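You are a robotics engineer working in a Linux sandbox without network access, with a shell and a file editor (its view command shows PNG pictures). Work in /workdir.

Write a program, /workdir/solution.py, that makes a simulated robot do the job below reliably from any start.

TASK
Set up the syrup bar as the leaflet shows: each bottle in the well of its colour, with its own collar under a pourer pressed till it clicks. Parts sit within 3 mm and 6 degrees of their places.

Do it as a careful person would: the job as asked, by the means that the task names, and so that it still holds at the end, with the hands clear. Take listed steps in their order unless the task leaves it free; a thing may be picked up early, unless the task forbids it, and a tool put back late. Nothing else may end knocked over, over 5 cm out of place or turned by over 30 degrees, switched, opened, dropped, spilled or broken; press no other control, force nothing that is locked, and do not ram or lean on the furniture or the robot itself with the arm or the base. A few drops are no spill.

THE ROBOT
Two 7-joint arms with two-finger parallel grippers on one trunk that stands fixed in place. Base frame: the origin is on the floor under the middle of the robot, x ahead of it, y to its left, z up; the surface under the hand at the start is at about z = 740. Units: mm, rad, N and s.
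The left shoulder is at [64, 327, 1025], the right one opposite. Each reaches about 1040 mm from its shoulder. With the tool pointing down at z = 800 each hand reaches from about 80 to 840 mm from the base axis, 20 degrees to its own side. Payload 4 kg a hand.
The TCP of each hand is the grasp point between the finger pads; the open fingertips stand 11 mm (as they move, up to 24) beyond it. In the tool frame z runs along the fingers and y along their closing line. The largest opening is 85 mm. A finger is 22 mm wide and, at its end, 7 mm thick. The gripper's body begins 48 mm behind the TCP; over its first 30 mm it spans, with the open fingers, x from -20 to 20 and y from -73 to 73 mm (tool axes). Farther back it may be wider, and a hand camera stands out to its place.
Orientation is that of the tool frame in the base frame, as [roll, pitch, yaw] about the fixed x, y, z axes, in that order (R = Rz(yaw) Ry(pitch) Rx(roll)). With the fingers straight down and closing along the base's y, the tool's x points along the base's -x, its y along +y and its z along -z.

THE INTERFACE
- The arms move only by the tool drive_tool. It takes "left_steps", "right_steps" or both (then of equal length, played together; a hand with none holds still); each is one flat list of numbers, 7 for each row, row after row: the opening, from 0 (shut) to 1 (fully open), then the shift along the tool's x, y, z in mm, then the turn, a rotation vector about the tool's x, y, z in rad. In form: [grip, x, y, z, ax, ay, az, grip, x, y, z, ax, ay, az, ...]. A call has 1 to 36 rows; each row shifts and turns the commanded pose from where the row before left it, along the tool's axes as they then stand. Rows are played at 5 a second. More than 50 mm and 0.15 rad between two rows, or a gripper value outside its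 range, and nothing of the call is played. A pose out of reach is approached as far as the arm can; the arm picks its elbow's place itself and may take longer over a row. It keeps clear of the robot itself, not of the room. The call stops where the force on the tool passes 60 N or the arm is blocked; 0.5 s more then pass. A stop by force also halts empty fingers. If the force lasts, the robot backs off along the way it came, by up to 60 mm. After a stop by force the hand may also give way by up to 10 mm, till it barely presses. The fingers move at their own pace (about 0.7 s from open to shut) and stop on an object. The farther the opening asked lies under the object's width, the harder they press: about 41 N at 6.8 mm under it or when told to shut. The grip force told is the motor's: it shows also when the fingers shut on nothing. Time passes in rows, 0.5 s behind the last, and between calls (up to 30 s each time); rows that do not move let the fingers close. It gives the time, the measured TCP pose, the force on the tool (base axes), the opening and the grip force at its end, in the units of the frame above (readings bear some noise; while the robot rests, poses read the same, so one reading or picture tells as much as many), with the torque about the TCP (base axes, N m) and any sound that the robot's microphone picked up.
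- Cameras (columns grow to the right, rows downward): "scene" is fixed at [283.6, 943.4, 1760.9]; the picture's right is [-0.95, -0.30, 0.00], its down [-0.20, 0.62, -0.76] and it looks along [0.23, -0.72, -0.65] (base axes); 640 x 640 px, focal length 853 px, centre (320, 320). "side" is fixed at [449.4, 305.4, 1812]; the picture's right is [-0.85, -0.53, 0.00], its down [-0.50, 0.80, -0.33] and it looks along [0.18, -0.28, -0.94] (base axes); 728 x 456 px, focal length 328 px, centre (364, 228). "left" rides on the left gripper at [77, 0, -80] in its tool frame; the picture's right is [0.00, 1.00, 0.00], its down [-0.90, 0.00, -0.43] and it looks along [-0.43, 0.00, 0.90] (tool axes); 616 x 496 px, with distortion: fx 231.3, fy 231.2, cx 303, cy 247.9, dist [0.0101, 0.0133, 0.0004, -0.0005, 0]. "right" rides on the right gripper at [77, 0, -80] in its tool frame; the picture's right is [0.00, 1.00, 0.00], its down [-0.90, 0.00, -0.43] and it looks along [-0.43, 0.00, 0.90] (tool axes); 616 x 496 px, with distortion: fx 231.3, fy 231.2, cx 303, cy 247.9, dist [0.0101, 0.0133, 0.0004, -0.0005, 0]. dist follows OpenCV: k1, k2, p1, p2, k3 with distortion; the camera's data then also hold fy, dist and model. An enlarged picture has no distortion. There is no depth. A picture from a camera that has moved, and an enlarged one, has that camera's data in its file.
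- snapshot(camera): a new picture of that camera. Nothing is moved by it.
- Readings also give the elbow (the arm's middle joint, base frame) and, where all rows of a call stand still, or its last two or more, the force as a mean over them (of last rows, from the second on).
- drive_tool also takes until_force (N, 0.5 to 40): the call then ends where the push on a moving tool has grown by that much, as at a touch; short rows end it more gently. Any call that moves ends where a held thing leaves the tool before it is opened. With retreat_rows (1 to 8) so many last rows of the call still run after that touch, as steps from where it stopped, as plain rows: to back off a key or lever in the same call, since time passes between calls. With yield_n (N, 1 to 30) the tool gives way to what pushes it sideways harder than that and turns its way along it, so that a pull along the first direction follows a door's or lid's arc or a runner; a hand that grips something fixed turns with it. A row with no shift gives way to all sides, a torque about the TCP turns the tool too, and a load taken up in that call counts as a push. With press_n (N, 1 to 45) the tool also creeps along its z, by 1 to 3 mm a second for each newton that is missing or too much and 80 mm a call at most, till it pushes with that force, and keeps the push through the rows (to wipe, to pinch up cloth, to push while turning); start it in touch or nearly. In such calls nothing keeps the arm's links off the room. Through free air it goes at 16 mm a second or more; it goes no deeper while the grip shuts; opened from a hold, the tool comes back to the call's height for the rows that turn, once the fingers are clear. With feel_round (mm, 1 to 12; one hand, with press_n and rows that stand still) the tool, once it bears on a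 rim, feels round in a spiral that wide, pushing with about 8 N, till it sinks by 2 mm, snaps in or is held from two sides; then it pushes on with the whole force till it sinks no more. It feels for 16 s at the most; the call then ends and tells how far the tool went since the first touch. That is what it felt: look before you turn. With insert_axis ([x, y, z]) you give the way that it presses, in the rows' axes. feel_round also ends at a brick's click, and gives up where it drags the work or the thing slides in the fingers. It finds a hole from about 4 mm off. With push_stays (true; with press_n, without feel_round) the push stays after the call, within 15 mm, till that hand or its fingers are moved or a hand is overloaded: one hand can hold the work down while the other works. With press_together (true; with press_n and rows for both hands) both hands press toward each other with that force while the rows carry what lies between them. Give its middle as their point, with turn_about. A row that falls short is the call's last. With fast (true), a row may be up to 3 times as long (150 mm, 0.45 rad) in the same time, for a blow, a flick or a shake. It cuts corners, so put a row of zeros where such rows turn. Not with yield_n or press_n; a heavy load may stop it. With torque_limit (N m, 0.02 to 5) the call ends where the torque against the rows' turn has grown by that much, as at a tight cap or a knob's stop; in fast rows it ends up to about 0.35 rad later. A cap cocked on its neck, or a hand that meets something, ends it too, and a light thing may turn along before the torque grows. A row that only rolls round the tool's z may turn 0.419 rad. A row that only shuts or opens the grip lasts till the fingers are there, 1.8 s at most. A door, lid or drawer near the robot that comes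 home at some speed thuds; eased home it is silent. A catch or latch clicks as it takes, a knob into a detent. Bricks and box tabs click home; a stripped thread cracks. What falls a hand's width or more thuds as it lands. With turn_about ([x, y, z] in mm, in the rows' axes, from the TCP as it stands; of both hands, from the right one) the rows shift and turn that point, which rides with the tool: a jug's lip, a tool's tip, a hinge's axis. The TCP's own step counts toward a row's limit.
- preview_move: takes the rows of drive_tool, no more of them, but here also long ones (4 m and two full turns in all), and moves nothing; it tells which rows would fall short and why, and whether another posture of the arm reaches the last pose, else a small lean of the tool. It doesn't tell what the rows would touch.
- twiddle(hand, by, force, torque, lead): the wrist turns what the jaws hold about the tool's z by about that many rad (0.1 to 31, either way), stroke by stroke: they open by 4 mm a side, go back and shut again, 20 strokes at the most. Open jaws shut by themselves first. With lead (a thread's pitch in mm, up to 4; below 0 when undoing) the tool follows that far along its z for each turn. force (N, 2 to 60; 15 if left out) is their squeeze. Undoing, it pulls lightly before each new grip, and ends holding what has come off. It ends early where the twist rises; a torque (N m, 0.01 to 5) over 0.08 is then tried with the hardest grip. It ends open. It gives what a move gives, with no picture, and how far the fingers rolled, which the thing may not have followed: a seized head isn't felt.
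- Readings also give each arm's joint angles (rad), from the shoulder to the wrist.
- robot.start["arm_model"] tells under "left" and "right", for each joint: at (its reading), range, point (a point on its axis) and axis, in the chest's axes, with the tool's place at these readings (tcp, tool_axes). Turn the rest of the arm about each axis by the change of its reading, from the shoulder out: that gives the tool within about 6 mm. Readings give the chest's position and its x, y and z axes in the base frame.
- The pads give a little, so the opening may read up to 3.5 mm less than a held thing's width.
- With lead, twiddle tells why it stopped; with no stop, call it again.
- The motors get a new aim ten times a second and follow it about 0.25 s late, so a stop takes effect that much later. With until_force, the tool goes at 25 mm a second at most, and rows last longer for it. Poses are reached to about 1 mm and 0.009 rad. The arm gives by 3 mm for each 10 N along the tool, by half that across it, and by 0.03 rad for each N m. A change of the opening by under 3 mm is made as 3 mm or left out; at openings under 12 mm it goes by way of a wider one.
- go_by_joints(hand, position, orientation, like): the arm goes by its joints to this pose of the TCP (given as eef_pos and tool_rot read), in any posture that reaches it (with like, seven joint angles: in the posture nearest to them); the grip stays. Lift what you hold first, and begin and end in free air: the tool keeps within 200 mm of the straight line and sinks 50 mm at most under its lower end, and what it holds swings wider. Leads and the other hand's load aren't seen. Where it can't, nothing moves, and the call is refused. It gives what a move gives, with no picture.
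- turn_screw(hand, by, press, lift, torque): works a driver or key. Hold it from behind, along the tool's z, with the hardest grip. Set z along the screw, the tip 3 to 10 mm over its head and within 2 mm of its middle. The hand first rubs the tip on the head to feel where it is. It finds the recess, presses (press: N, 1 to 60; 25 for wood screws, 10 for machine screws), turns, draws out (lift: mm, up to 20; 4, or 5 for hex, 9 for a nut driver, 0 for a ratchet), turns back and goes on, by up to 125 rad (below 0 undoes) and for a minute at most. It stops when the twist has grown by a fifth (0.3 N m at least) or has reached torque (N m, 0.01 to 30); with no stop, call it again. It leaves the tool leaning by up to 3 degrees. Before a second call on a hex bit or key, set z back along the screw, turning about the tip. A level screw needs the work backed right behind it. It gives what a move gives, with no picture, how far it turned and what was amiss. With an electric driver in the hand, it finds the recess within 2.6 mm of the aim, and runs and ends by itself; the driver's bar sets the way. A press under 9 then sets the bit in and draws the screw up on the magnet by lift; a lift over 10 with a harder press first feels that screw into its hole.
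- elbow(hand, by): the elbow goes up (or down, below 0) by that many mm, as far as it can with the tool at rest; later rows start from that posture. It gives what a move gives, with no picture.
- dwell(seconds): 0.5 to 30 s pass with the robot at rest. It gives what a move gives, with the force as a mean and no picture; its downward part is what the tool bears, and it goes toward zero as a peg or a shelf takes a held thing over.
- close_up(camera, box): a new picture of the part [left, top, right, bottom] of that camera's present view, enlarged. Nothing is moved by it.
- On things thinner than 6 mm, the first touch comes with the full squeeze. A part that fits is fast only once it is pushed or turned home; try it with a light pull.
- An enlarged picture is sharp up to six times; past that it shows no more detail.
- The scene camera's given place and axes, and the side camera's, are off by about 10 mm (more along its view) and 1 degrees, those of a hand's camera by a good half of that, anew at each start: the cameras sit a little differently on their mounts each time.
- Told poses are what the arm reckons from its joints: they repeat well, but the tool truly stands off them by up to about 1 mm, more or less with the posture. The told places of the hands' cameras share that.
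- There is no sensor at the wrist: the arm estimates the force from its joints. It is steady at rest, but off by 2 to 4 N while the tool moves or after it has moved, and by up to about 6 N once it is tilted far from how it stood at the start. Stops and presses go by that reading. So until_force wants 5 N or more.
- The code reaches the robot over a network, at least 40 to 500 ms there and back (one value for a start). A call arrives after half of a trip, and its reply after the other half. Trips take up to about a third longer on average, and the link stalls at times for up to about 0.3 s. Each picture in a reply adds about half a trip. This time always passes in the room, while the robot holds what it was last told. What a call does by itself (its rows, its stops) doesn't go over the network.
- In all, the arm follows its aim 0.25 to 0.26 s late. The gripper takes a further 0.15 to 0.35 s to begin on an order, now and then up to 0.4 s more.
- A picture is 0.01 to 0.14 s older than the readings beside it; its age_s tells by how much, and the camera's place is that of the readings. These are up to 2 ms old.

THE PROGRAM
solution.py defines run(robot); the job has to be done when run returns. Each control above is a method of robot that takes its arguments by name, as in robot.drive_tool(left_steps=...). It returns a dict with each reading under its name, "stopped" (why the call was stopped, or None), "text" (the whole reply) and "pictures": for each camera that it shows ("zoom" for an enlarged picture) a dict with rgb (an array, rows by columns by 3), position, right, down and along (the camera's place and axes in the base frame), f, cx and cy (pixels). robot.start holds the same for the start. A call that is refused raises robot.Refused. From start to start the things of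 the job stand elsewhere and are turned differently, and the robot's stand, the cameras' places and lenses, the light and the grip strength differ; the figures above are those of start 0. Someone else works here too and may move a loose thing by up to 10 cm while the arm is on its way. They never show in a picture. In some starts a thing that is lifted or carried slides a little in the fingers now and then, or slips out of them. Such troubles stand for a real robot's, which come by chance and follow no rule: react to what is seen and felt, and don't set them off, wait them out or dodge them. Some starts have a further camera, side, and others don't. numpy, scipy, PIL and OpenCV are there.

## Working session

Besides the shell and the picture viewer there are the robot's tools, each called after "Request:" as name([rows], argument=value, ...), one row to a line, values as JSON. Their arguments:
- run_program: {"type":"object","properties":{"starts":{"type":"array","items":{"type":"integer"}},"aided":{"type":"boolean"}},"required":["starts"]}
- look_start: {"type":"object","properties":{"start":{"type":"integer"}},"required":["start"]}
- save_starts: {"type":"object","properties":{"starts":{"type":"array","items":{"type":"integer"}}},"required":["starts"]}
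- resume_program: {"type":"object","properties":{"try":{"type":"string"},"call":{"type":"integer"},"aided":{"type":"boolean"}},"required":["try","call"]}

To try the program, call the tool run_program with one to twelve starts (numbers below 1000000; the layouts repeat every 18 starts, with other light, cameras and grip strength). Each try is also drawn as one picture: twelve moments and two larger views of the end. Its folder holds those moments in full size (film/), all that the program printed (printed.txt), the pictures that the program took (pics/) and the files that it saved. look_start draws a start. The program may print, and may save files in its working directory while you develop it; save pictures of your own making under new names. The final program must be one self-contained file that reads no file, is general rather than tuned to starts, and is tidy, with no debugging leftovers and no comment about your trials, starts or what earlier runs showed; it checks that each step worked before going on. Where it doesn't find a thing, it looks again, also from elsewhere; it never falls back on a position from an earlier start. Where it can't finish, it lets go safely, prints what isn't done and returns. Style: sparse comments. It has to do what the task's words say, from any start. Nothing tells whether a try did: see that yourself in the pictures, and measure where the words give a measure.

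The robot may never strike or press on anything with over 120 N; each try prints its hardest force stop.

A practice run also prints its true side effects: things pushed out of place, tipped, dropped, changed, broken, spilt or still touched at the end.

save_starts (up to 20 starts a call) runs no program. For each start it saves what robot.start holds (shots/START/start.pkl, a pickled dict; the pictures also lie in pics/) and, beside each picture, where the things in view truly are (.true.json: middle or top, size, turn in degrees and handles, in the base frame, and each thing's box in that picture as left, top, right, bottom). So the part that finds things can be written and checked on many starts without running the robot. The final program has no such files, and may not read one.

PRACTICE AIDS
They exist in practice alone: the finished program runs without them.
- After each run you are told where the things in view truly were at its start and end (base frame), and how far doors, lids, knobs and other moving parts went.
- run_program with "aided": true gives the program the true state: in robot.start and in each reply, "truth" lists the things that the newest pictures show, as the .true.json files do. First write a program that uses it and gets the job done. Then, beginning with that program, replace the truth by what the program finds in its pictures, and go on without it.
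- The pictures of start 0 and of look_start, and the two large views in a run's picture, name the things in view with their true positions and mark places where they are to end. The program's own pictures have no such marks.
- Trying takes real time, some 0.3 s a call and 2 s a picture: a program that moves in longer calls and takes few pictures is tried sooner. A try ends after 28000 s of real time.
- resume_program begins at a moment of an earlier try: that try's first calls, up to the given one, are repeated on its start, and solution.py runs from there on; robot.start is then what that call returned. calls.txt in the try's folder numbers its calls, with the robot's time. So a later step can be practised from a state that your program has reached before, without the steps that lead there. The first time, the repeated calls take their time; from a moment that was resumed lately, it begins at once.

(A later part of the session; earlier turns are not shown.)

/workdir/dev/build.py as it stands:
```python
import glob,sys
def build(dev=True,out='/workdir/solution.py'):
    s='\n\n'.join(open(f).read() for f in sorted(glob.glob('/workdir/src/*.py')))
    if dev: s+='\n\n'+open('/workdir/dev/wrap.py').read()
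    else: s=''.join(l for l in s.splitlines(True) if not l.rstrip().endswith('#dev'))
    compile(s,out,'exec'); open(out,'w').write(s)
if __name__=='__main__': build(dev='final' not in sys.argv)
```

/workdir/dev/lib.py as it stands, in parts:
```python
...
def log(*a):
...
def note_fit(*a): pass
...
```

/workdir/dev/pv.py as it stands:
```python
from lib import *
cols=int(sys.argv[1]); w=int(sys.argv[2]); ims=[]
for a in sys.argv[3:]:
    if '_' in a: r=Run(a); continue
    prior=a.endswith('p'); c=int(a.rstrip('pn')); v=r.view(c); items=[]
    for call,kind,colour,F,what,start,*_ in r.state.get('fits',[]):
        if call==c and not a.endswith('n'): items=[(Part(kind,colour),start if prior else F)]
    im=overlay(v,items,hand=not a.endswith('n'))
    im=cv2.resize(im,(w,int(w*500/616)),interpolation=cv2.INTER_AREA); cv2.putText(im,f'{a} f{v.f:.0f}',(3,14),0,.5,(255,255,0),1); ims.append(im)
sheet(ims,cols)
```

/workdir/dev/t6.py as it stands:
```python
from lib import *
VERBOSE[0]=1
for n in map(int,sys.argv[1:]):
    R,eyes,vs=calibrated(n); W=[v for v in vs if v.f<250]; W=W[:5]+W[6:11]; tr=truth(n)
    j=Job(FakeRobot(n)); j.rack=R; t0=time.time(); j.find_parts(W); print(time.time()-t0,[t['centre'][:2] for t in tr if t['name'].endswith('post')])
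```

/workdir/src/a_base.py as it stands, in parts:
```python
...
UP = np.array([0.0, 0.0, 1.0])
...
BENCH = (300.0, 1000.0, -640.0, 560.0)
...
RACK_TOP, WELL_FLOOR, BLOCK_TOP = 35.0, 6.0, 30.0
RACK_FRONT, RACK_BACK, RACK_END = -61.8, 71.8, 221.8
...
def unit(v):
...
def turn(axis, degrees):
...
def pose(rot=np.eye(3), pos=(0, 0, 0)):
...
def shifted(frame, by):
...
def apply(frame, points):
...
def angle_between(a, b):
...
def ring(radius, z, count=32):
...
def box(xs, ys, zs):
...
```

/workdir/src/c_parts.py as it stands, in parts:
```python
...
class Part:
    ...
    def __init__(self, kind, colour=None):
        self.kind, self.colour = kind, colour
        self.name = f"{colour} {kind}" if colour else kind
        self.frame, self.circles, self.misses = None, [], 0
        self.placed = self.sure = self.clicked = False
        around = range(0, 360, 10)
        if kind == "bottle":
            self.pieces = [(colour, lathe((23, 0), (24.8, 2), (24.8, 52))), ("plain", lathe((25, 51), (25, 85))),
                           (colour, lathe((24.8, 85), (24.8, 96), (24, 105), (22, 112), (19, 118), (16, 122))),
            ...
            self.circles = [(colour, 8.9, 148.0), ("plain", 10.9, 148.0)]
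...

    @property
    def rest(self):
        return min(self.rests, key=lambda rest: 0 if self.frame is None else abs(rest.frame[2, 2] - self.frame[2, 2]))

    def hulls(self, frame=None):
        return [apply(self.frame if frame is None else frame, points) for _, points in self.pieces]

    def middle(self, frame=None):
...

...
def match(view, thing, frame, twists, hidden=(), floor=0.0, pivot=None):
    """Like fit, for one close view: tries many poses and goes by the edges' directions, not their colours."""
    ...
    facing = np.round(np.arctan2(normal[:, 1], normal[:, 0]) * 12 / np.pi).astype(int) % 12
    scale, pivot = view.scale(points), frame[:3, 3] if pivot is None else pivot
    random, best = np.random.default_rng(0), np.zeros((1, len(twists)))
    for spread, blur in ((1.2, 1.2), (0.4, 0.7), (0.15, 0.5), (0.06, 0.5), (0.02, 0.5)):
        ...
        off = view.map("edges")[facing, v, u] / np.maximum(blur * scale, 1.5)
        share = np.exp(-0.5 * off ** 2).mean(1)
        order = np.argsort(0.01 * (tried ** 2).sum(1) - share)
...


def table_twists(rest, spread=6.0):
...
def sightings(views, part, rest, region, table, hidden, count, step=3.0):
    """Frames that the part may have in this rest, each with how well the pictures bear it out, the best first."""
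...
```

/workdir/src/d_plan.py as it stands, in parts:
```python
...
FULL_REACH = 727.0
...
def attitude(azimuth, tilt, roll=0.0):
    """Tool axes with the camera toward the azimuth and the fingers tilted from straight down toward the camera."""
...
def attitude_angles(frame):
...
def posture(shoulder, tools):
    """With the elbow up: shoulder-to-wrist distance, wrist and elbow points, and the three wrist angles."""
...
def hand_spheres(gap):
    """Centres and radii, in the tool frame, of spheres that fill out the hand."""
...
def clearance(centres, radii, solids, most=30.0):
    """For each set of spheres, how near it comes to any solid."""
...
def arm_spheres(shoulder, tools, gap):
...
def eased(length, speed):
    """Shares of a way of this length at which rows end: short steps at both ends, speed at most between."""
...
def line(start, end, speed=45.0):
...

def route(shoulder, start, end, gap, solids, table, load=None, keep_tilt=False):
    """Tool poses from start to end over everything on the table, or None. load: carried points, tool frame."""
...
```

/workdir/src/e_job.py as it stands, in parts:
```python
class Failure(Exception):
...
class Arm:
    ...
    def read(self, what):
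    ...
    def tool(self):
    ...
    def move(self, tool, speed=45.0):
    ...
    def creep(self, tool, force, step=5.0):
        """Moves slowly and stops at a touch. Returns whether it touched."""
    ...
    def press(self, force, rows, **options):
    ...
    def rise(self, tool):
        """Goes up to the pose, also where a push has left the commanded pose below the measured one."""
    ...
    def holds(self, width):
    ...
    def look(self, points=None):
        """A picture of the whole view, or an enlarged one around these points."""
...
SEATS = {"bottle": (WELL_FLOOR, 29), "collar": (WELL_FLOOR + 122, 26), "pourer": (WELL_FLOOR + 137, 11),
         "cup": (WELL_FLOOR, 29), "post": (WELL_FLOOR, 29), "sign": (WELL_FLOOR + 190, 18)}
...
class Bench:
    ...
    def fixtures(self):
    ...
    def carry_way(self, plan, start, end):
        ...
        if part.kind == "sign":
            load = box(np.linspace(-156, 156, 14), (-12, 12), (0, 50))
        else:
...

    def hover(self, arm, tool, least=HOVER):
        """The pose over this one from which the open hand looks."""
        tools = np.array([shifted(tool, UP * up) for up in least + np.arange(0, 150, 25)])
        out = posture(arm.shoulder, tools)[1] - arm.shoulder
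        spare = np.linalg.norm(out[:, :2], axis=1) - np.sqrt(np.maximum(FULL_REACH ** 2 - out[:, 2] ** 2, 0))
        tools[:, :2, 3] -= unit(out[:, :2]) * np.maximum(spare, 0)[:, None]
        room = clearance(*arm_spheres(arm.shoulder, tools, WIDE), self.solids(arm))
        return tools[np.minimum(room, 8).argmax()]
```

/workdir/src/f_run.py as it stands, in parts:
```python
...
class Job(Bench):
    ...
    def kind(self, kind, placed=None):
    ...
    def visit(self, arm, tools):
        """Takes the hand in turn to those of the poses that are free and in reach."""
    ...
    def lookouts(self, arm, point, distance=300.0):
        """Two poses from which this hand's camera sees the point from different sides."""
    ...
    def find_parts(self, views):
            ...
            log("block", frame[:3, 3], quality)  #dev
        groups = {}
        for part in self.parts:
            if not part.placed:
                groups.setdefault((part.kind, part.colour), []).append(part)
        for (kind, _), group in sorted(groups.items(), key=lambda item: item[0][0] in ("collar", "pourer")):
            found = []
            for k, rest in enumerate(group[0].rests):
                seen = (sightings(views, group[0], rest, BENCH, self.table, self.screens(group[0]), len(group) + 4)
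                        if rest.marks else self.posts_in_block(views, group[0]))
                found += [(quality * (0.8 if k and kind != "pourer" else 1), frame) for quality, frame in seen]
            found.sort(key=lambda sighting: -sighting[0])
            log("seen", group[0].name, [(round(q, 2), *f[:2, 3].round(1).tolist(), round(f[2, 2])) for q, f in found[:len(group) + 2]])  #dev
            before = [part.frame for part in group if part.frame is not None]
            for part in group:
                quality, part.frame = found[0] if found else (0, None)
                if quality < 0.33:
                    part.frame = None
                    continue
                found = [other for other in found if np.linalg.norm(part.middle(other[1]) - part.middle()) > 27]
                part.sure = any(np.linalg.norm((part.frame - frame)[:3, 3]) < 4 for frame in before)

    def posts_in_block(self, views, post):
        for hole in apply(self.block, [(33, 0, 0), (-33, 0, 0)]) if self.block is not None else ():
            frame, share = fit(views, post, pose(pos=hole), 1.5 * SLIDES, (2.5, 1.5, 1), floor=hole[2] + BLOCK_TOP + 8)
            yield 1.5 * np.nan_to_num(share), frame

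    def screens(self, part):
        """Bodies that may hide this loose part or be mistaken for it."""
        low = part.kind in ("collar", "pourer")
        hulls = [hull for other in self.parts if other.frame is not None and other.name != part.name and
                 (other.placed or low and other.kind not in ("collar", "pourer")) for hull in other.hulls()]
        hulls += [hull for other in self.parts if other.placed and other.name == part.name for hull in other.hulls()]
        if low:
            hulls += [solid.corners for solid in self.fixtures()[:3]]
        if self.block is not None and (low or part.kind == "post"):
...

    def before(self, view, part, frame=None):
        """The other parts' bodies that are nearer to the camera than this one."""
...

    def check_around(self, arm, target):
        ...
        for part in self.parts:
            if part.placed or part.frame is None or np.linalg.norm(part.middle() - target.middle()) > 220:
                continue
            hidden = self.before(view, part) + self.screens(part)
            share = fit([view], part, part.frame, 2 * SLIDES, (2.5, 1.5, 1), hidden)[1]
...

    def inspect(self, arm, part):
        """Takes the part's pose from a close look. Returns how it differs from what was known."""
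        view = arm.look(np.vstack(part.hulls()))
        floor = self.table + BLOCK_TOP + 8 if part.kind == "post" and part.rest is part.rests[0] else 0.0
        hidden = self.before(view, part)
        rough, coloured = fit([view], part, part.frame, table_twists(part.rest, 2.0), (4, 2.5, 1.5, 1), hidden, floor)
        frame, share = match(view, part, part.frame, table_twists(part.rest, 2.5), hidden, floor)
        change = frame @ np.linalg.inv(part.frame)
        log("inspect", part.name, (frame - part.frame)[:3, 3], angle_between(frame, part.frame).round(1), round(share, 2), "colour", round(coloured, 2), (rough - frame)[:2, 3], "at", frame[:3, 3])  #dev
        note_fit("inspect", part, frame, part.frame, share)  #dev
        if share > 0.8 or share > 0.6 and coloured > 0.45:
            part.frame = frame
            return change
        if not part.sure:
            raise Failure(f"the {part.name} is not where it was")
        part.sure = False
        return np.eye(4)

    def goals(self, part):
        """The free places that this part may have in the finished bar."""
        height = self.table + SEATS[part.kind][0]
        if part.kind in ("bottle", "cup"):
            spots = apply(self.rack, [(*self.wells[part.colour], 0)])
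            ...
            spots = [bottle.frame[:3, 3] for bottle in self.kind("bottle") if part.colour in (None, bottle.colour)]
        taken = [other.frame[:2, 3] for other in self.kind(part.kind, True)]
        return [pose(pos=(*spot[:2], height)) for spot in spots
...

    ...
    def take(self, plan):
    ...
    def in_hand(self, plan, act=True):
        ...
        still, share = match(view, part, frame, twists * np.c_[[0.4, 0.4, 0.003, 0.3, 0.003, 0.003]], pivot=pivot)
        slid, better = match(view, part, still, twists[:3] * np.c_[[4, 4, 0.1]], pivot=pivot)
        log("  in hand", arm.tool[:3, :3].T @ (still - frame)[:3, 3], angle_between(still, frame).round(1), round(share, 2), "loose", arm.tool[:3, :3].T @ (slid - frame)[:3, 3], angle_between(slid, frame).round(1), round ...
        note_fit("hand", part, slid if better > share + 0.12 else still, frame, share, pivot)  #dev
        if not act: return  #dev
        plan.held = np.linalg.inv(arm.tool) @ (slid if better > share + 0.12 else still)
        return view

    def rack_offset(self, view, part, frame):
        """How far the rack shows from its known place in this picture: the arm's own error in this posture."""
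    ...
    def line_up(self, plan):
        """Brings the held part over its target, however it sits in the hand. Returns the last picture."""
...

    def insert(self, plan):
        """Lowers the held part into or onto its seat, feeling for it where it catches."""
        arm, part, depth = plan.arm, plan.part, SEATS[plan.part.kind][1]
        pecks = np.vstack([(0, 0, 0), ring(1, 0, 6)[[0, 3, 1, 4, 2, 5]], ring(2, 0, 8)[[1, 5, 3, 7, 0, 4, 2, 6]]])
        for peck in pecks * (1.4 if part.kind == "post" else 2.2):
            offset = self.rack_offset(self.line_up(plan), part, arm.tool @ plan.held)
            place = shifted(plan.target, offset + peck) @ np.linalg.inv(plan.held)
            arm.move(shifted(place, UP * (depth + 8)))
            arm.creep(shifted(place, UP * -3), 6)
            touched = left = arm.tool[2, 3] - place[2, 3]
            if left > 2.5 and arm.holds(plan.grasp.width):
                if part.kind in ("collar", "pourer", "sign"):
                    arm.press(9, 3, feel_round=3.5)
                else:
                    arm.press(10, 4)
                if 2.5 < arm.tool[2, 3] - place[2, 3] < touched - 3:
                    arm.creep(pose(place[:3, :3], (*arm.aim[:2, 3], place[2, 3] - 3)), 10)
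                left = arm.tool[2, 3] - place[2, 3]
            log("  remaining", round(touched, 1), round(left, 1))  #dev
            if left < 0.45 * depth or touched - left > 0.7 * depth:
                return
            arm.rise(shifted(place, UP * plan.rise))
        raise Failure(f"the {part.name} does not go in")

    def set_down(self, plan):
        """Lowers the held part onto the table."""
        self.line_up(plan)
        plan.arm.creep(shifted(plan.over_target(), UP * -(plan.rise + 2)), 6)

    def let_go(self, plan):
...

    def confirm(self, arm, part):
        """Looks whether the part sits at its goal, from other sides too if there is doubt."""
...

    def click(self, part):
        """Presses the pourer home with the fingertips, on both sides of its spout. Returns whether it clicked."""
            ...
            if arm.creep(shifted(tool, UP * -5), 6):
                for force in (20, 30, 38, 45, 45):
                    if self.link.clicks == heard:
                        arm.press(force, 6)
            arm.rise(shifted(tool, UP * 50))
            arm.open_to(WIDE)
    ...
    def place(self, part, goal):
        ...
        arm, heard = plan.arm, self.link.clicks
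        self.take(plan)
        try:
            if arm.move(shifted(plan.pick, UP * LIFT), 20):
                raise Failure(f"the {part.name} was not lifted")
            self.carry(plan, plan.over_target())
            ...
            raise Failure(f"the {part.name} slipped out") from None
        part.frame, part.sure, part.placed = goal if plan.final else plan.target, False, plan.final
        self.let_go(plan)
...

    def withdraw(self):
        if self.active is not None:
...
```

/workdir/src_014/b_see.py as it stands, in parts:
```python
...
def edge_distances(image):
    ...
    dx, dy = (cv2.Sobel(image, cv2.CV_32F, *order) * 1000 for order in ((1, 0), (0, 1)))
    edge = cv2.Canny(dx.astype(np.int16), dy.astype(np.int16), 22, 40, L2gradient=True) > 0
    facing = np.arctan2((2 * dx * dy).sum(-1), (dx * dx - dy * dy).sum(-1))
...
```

```bash
cd /workdir; python3 - <<'EOF'
p='src/b_see.py'; s=open(p).read()
s=s.replace("22, 40, L2gradient","55, 100, L2gradient")
open(p,'w').write(s)
p='src/c_parts.py'; s=open(p).read()
s=s.replace("self.placed = self.sure = self.clicked = False","self.placed = self.perched = self.sure = False")
s=s.replace('''    scale, pivot = view.scale(points), frame[:3, 3] if pivot is None else pivot
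''','''    weight = 1 / np.sqrt(np.bincount(facing)[facing] + 4)
    scale, pivot = view.scale(points), frame[:3, 3] if pivot is None else pivot
''').replace("share = np.exp(-0.5 * off ** 2).mean(1)","share = np.exp(-0.5 * off ** 2) @ weight / weight.sum()")
open(p,'w').write(s)

p='src/d_plan.py'; s=open(p).read()
s=s[:s.index("def route(shoulder")]+'''def arches(start, end, body, table, speed, keep_tilt):
    """Ways up, across and down from start to end for these spheres, the lowest and plainest first."""
    first, last = attitude_angles(start), attitude_angles(end)
    last[0] = first[0] + (last[0] - first[0] + 180) % 360 - 180
    other = last - [360 * np.sign(last[0] - first[0] + 1e-9), 0, 0]
    hang = [(frame[2, 3] - apply(frame, body[:, :3])[:, 2] + body[:, 3]).max() for frame in (start, end)]
    near_by = np.linalg.norm((end - start)[:2, 3]) + 3 * angle_between(start, end) < 60
    for height, goal, dip in product((0,) * int(near_by) + (175, 215, 255, 300, 350), (last, other),
                                     (0,) if keep_tilt else (0, 0.5, 1)):
        a, b = (shifted(frame, UP * max(0, table + height + h - frame[2, 3])) for frame, h in zip((start, end), hang))
        sweep = np.linalg.norm(goal - first) + dip * (abs(first[1]) + abs(goal[1]))
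        share = eased(max(np.linalg.norm((b - a)[:3, 3]), 6.2 * sweep), speed)[:, None]
        angles = first + share * (goal - first)
        angles[:, 1:] *= 1 - dip * np.sin(np.pi * share)
        across = pose(attitude(*angles.T), a[:3, 3] + share * (b - a)[:3, 3])
        yield np.concatenate([line(start, a, 40)] * int(a[2, 3] > start[2, 3]) + [across]
                             + [line(b, end, 40)] * int(b[2, 3] > end[2, 3]))


def within_reach(shoulder, tools, limit):
    """The poses, drawn toward the shoulder where the wrist would be farther from it than the limit."""
    out = posture(shoulder, tools)[1] - shoulder
    spare = np.linalg.norm(out[:, :2], axis=1) - np.sqrt(np.maximum(limit ** 2 - out[:, 2] ** 2, 0))
    return shifted(tools, -unit(out * (1, 1, 0)) * np.maximum(spare, 0)[:, None])


def route(shoulder, start, end, gap, solids, table, load=np.zeros((0, 3)), keep_tilt=False):
    """Tool poses from start to end over everything on the table, or None. load: carried points, tool frame."""
    limit = max(712, *posture(shoulder, np.array([start, end]))[0])
    body = np.vstack([hand_spheres(gap), np.c_[load, np.zeros(len(load))]])

    def slack(tools):
        tools = np.concatenate([start[None], tools])
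        span, _, _, twist, bend, roll = posture(shoulder, tools)
        if (span[1:].min() < 280 or bend[1:].min() < min(10, bend[0]) or bend[1:].max() > max(114, bend[0])
                or abs(np.diff([roll, twist])).max() > 60 or abs(roll[1:]).max() > 168):
            return -np.inf
        dense = np.concatenate([tools[1:], (tools[1:] + tools[:-1]) / 2])
        centres, radii = arm_spheres(shoulder, dense, gap)
        centres, radii = np.concatenate([centres, apply(dense, load)], 1), np.r_[radii, np.zeros(len(load))]
        off = np.min([np.linalg.norm((dense - frame)[:, :2, 3], axis=1) + 2 * angle_between(dense, frame)
                      for frame in (start, end)], 0)
        room = np.minimum(clearance(centres, radii, solids), (centres[..., 2] - radii).min(-1) - table + 2)
        return (room - np.minimum(22, 0.4 * off)).min() if room.min() > 0 else -np.inf

    for aside in np.vstack([(0, 0, 0), ring(110, 0, 8)]):
        lead = within_reach(shoulder, line(start, shifted(start, aside), 25), limit)
        if aside.any() and slack(lead) < -10:
            continue
        best, most = None, -10
        for arch in arches(lead[-1], end, body, table, 38 if len(load) else 45, keep_tilt):
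            tools = np.concatenate([lead] * int(aside.any()) + [within_reach(shoulder, arch, limit)])
            spare = slack(tools)
            if spare >= 0:
                return tools
            if spare > most:
                best, most = tools, spare
        if best is not None:
            return best
    return None
'''
open(p,'w').write(s)

p='src/e_job.py'; s=open(p).read()
s=s.replace("np.linspace(-156, 156, 14)","np.linspace(-156, 156, 27)")
s=s.replace('''        tools = np.array([shifted(tool, UP * up) for up in least + np.arange(0, 150, 25)])
        out = posture(arm.shoulder, tools)[1] - arm.shoulder
        spare = np.linalg.norm(out[:, :2], axis=1) - np.sqrt(np.maximum(FULL_REACH ** 2 - out[:, 2] ** 2, 0))
        tools[:, :2, 3] -= unit(out[:, :2]) * np.maximum(spare, 0)[:, None]
''','''        tools = np.array([shifted(tool, UP * up) for up in least + np.arange(0, 150, 25)])
        tools = within_reach(arm.shoulder, tools, FULL_REACH)
''')
open(p,'w').write(s)

p='src/f_run.py'; s=open(p).read()
def swap(a,b,new):
    global s
    i=s.index(a); j=s.index(b,i); s=s[:i]+new+s[j:]
swap("        groups = {}\n","    def posts_in_block",'''        groups = {}
        for part in self.parts:
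            if not part.settled:
                groups.setdefault(part.name, []).append(part)
        for group in sorted(groups.values(), key=lambda group: group[0].small):
            before = [part.frame for part in group if part.frame is not None]
            found = self.sight(views, group, False)
            if len(found) < len(group):
                found += self.sight(views, group, True)
            for part, frame in zip(group, found + [None] * len(group)):
                part.frame = frame
                part.sure = frame is not None and any(np.linalg.norm((frame - old)[:3, 3]) < 4 for old in before)

    def sight(self, views, group, on_rack):
        """Frames at which parts of this sort show on the table or on the rack's top, the likeliest first."""
        part, (x, y), found = group[0], self.rack[:2, 3], []
        region = (x + RACK_FRONT, x + RACK_BACK, y - RACK_END, y + RACK_END) if on_rack else BENCH
        for k, rest in enumerate(part.rests):
            if rest.marks:
                seen = sightings(views, part, rest, region, self.table + on_rack * RACK_TOP,
                                 self.screens(part, on_rack), len(group) + 4)
            else:
                seen = [] if on_rack else self.posts_in_block(views, part)
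            doubt = (0.8 if k and part.kind != "pourer" else 1) * (0.7 if on_rack else 1)
            found += [(quality * doubt, frame) for quality, frame in seen]
        found.sort(key=lambda sighting: -sighting[0])
        log("seen", part.name, on_rack * "on rack", [(round(q, 2), *f[:2, 3].round(1).tolist(), round(f[2, 2])) for q, f in found[:len(group) + 2]])  #dev
        frames = []
        for quality, frame in found:
            if quality > 0.33 and all(np.linalg.norm(part.middle(frame) - part.middle(other)) > 27 for other in frames):
                frames.append(frame)
        return frames[:len(group)]

''')
swap("    def screens(self, part):","    def before(self",'''    def screens(self, part, on_rack=False):
        """Bodies that may hide this loose part or be mistaken for it."""
        hulls = [hull for other in self.parts if other.frame is not None and other is not part
                 and (other.settled or part.small and not other.small) for hull in other.hulls()]
        if part.small and not on_rack:
            hulls += [solid.corners for solid in self.fixtures()[:3]]
        if self.block is not None and (part.small or part.kind == "post" and part.rest is part.rests[0]):
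            hulls.append(apply(self.block, box((-66, 66), (-31, 31), (0, BLOCK_TOP))))
        return hulls

''')
s=s.replace('''        if self.block is not None and (part.small or part.kind == "post" and part.rest is part.rests[0]):''','''        if self.block is not None and (part.small or part.kind == "post"):''')
s=s.replace("            if part.placed or part.frame is None or np.linalg.norm(part.middle() - target.middle()) > 220:","            if part.settled or part.frame is None or np.linalg.norm(part.middle() - target.middle()) > 220:")
s=s.replace("hidden = self.before(view, part) + self.screens(part)","hidden = self.before(view, part) + self.screens(part, part.frame[2, 3] > self.table + 30)")
swap("    def inspect(self, arm, part):","    def goals(self, part):",'''    def inspect(self, arm, part):
        """Takes the part's pose from a close look. Returns how it differs from what was known."""
        guesses = [part.frame]
        if part.kind == "pourer" and part.rest is part.rests[0]:
            guesses.append(part.frame @ pose(turn("x", 180), (0, 0, 18)))
        view = arm.look(np.vstack([hull for guess in guesses for hull in part.hulls(guess)]))
        floor = self.table + BLOCK_TOP + 8 if part.kind == "post" and part.rest is part.rests[0] else 0.0
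        frame, share = max((match(view, part, guess, table_twists(part.rest, 2.5), self.before(view, part), floor)
                            for guess in guesses), key=lambda result: np.nan_to_num(result[1]))
        change = frame @ np.linalg.inv(part.frame)
        log("inspect", part.name, (frame - part.frame)[:3, 3], angle_between(frame, part.frame).round(1), round(share, 2), "colour 1 at", frame[:3, 3])  #dev
        note_fit("inspect", part, frame, part.frame, share)  #dev
        if share > 0.68:
            part.frame = frame
            return change
        if not part.sure:
            part.perched = False
            raise Failure(f"the {part.name} is not where it was")
        part.sure = False
        return np.eye(4)

''')
s=s.replace("still, twists[:3] * np.c_[[4, 4, 0.1]], pivot=pivot)","still, twists[:3] * np.c_[[3, 3, 0.06]], pivot=pivot)")
s=s.replace('''        plan.held = np.linalg.inv(arm.tool) @ (slid if better > share + 0.12 else still)
''','''        plan.held = np.linalg.inv(arm.tool) @ (slid if better > share + 0.1 and part.kind != "sign" else still)
''').replace("better > share + 0.12","better > share + 0.1")
swap("    def insert(self, plan):","    def set_down(self, plan):",'''    def insert(self, plan):
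        """Lowers the held part into or onto its seat, feeling for it where it catches."""
        arm, part, depth = plan.arm, plan.part, SEATS[plan.part.kind][1]
        pecks = np.vstack([(0, 0, 0), ring(1, 0, 6)[[0, 3, 1, 4, 2, 5]], ring(2, 0, 8)[[0, 4, 2, 6, 1, 5, 3, 7]]])
        for peck in pecks @ turn("z", attitude_angles(plan.place)[0]).T * (1.4 if part.kind == "post" else 2.4):
            offset = self.rack_offset(self.line_up(plan), part, arm.tool @ plan.held)
            place = shifted(plan.target, offset + peck) @ np.linalg.inv(plan.held)
            arm.move(shifted(place, UP * (plan.rise - 4)))
            arm.creep(shifted(place, UP * -5), 6)
            touched = left = arm.tool[2, 3] - place[2, 3]
            if left > 2.5 and arm.holds(plan.grasp.width):
                if part.kind in ("collar", "pourer", "sign"):
                    arm.press(9, 3, feel_round=3.5)
                else:
                    arm.press(10, 4)
                if 2.5 < arm.tool[2, 3] - place[2, 3] < touched - 3:
                    arm.creep(pose(place[:3, :3], (*arm.aim[:2, 3], place[2, 3] - 3)), 10)
                left = arm.tool[2, 3] - place[2, 3]
            log("  remaining", round(touched, 1), round(left, 1))  #dev
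            if left < (10 if depth > 20 else 5) or touched - left > 0.7 * depth:
                return
            arm.rise(shifted(place, UP * plan.rise))
        raise Failure(f"the {part.name} does not go in")

''')
s=s.replace("UP * -(plan.rise + 2)), 6)","UP * -(plan.rise + 4)), 6)")
swap("    def confirm(self, arm, part):","    def click(self, part):",'''    def seated(self, arm, part):
        """Looks whether the part sits at its goal, from other sides too if there is doubt."""
        goal, floor = part.frame, self.table + RACK_TOP + 15
        twists = np.diag([0.8] * 3 + [0.01 if part.kind == "post" else 0.002] * 3)
        others = self.visit(arm, self.lookouts(arm, part.middle(), 280.0 if part.kind == "sign" else 230.0))
        best = (goal, 0.0)
        for _ in chain([] if part.kind == "sign" else [arm.aim], others):
            view = arm.look(np.vstack(part.hulls(goal)))
            hidden = self.before(view, part)
            frame, share = match(view, part, goal, twists, hidden, floor)
            log("confirm", part.name, (frame - goal)[:3, 3], angle_between(frame, goal).round(1), round(share, 2))  #dev
            note_fit("confirm", part, frame, goal, share)  #dev
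            if share > 0.6:
                if part.kind == "post":
                    part.frame = shifted(frame, -self.rack_offset(view, part, frame))
                return True
            raised = match(view, part, shifted(goal, UP * SEATS[part.kind][1] / 2), np.diag([2, 2, 6, 0.04, 0.04, 0.01]),
                           hidden, floor)
            best = max(best, raised, key=lambda result: result[1])
        part.frame, part.perched = best[0], best[1] > 0.6
        return False

''')
s=s.replace('''                for force in (20, 30, 38, 45, 45):
                    if self.link.clicks == heard:
                        arm.press(force, 6)
''','''                for force in (22, 32, 40, 45):
                    if self.link.clicks == heard:
                        arm.press(force, 7)
                if self.link.clicks == heard:
                    arm.creep(shifted(arm.aim, UP * -6), 10, 1.0)
''')
swap("        part.frame, part.sure, part.placed = goal if","    def withdraw(self):",'''        part.frame, part.sure = goal if plan.final else plan.target, False
        self.let_go(plan)
        if plan.final:
            if not self.seated(arm, part):
                raise Failure(f"the {part.name} is not in its place")
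            part.perched = True
            if part.kind == "pourer" and self.link.clicks == heard and not self.click(part):
                raise Failure("a pourer did not click")
            part.placed, part.perched = True, False

''')
s=s.replace('''        self.take(plan)
        try:
''','''        self.take(plan)
        part.perched = False
        try:
''')
s=s.replace('''        taken = [other.frame[:2, 3] for other in self.kind(part.kind, True)]''','''        taken = [other.frame[:2, 3] for other in self.kind(part.kind) if other.settled and other is not part]''')
open(p,'w').write(s)
p='src/c_parts.py'; s=open(p).read()
s=s.replace('''        self.name = f"{colour} {kind}" if colour else kind
''','''        self.name = f"{colour} {kind}" if colour else kind
        self.small = kind in ("collar", "pourer")
''').replace('''    @property
    def rest(self):''','''    @property
    def settled(self):
        """Whether it is at its place: done, or perched there and still to be put right."""
        return self.placed or self.perched

    @property
    def rest(self):''')
open(p,'w').write(s)
EOF
cd dev; export OMP_NUM_THREADS=1; (python3 sim.py 0 1 2 3 4 5 6 7 8 > /tmp/a.txt 2>&1 &  python3 sim.py 9 10 11 12 13 14 15 16 17 > /tmp/b.txt 2>&1; wait); cat /tmp/a.txt /tmp/b.txt | grep -E "FAIL|unwind|#|Error|^1[47]"; python3 t14.py 55 100 015_start1 015_start2 015_start3 015_start4
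```

```text
5 poul 3.6 t12/-78; pou>>r 4.0 t-35/-35; posr 1.2#3 t42; sigl 3.5 t57 a-40;  6
8 pour 4.1 t12/-78; posr 0.7#1 t28; sigr 3.3 t35 a0;  5
14 coll 2.9 t42; sig>>r 5.6#2 t-10 a0; sigr 3.5 t42 a0;  6
15 poul 2.8 t-12/78; (unwind)sig>>r 4.7#1 t0 a0; sigr 3.6 t42 a0;  6
17 coll 2.7 t35; pou>>r 5.5 t10/10; sig>>r 5.8 t-15 a40; sigr 2.5 t50 a0;  9
('bottle', 'insp') [0.84 0.88 0.92]; ('bottle', 'away') [0.12 0.22 0.6 ]; ('bottle', 'hand') [0.8  0.9  0.94]; ('collar', 'insp') [0.89 0.91 0.94]; ('collar', 'away') [0.23 0.35 0.42]; ('collar', 'hand') [0.87 0.92 0.97]; ('pourer', 'insp') [0.7  0.84 0.92]; ('pourer', 'away') [0.12 0.34 0.63]; ('pourer', 'hand') [0.49 0.89 0.97]; ('cup', 'insp') [0.86 0.88 0.92]; ('cup', 'away') [0.23 0.31 0.37]; ('cup', 'hand') [0.83 0.96 0.98]; ('post', 'insp') [0.87 0.9  0.93]; ('post', 'away') [0.23 0.32 0.51]; ('post', 'hand') [0.7  0.89 0.98]; ('sign', 'insp') [0.84 0.86 0.9 ]; ('sign', 'away') [0.68 0.79 0.89]; 
2:660 pos n1 0.70>0.79 [ 0.4  0.  -1. ] 1
3:272 pou n2 0.49>0.75 [ 1.7 -0.7  0.6] 5
3:405 pou n1 0.70>0.87 [-2.8  0.7 -1. ] 1
3:408 pou n2 0.58>0.76 [-2.3  0.7 -1.7] 0
3:696 pos n1 0.74>0.82 [-0.3  0.  -0.2] 1
4:148 bot n2 0.80>0.94 [-0.8 -0.1  2.6] 0
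4:233 col n1 0.90>0.97 [-1.   0.   0.9] 1
4:432 pou n2 0.65>0.91 [-2.9  0.2  0.7] 4
4:486 pos n1 0.75>0.84 [ 0.8 -0.  -1.2] 1
```

```bash
cd /workdir/dev; python3 pv.py 3 540 015_start4 523 542 $(python3 lg.py 015_start4 "confirm sign" | cut -d' ' -f1) 015_start2 $(python3 lg.py 015_start2 "inspect sign" | cut -d' ' -f1) 015_start3 $(python3 lg.py 015_start3 "inspect sign" | cut -d' ' -f1)
```

```text
(no output)
```

View /workdir/v/m.png

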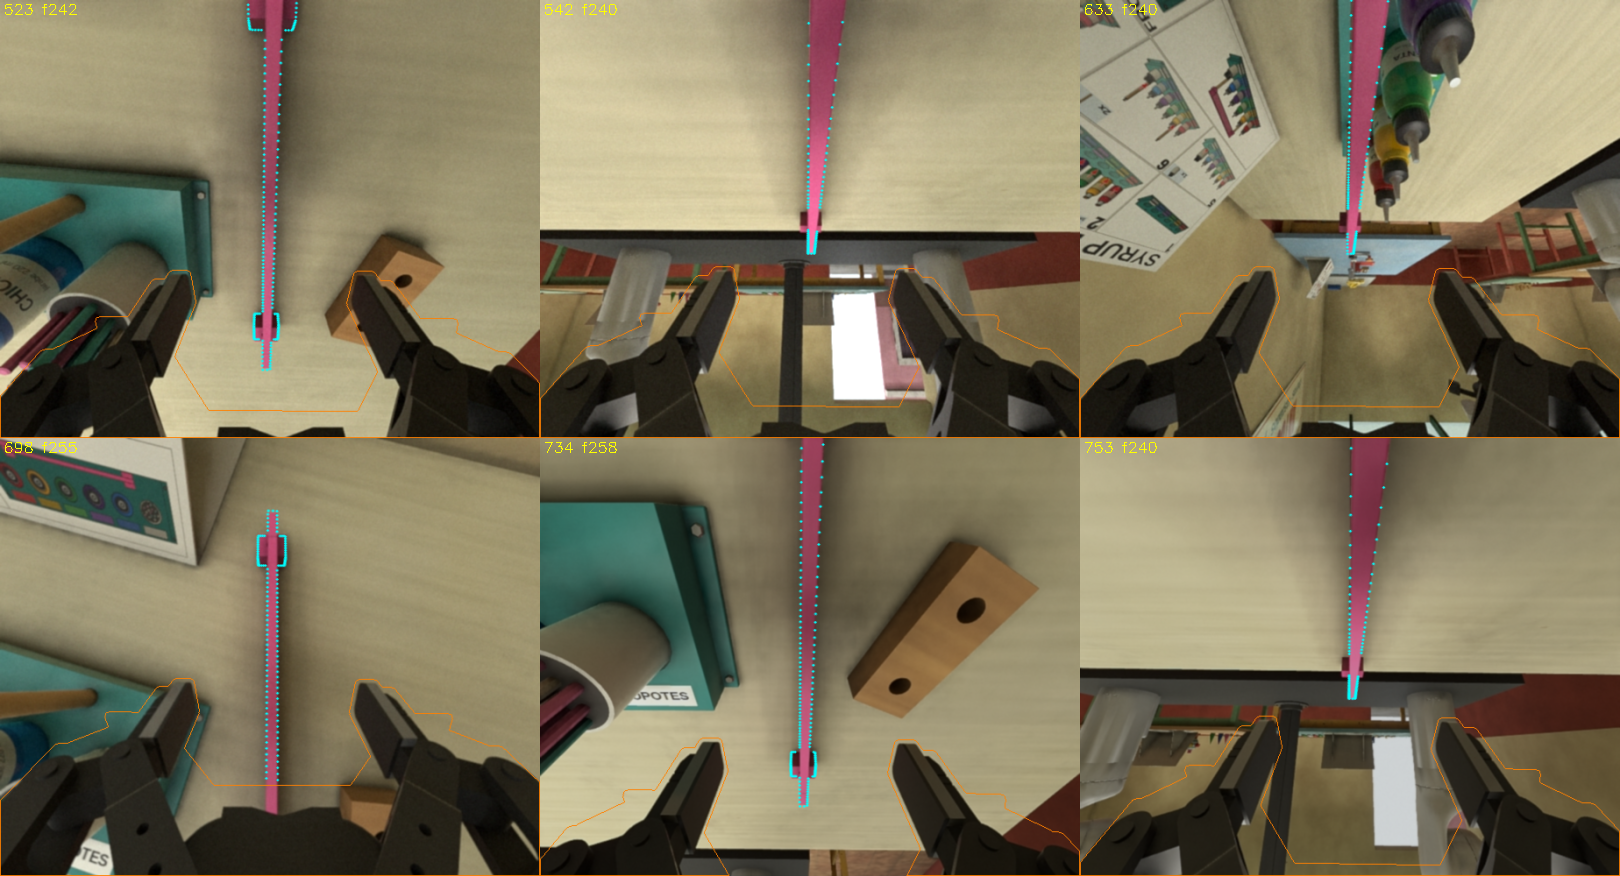

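```bash
cd /workdir; python3 dev/build.py; cd dev; python3 t6.py 5 2>&1 | cut -c1-150 | tail -12
```

```text
seen purple bottle  [(0.49, 652.3, 311.6, 1), (0.19, 689.1, 396.0, 0), (0.18, 632.2, 288.3, 1)]
seen blue bottle  [(0.66, 425.9, 186.5, 1), (0.16, 401.0, 254.7, 0), (0.16, 443.5, 148.4, 0)]
seen cup  [(0.75, 423.9, -144.8, 1), (0.35, 831.4, 24.7, 0), (0.28, 871.8, 33.4, 1)]
seen post  [(0.87, 605.0, -362.6, 1), (0.87, 663.0, -331.1, 1), (0.24, 708.7, -603.1, 0), (0.1, 300.7, -599.5, 0)]
seen sign  [(0.75, 749.8, -255.3, 1)]
seen red collar  [(0.79, 525.8, 186.3, 1), (0.21, 871.6, -611.1, 0), (0.2, 529.6, 186.7, 0)]
seen yellow collar  [(0.74, 866.6, -160.2, 1), (0.26, 861.6, -160.0, 0), (0.15, 864.7, -189.3, 1)]
seen green collar  [(0.83, 437.1, -24.7, 1), (0.23, 438.0, -25.7, 0), (0.15, 463.3, -23.8, 0)]
seen purple collar  [(0.8, 459.5, 330.3, 1), (0.26, 457.7, 328.1, 0), (0.14, 468.3, 303.7, 1)]
seen blue collar  [(0.8, 786.8, -115.7, 1), (0.23, 784.5, -116.2, 0), (0.22, 758.9, -109.6, 1)]
seen pourer  [(0.87, 497.6, -25.7, 0), (0.85, 799.9, 238.6, 0), (0.82, 503.4, 47.0, 0), (0.77, 834.1, 166.5, 0), (0.75, 811.6, 72.0, 0), (0.61, 504.1,
19.606577157974243 [[605.0, -363.0], [663.0, -331.0]]
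```

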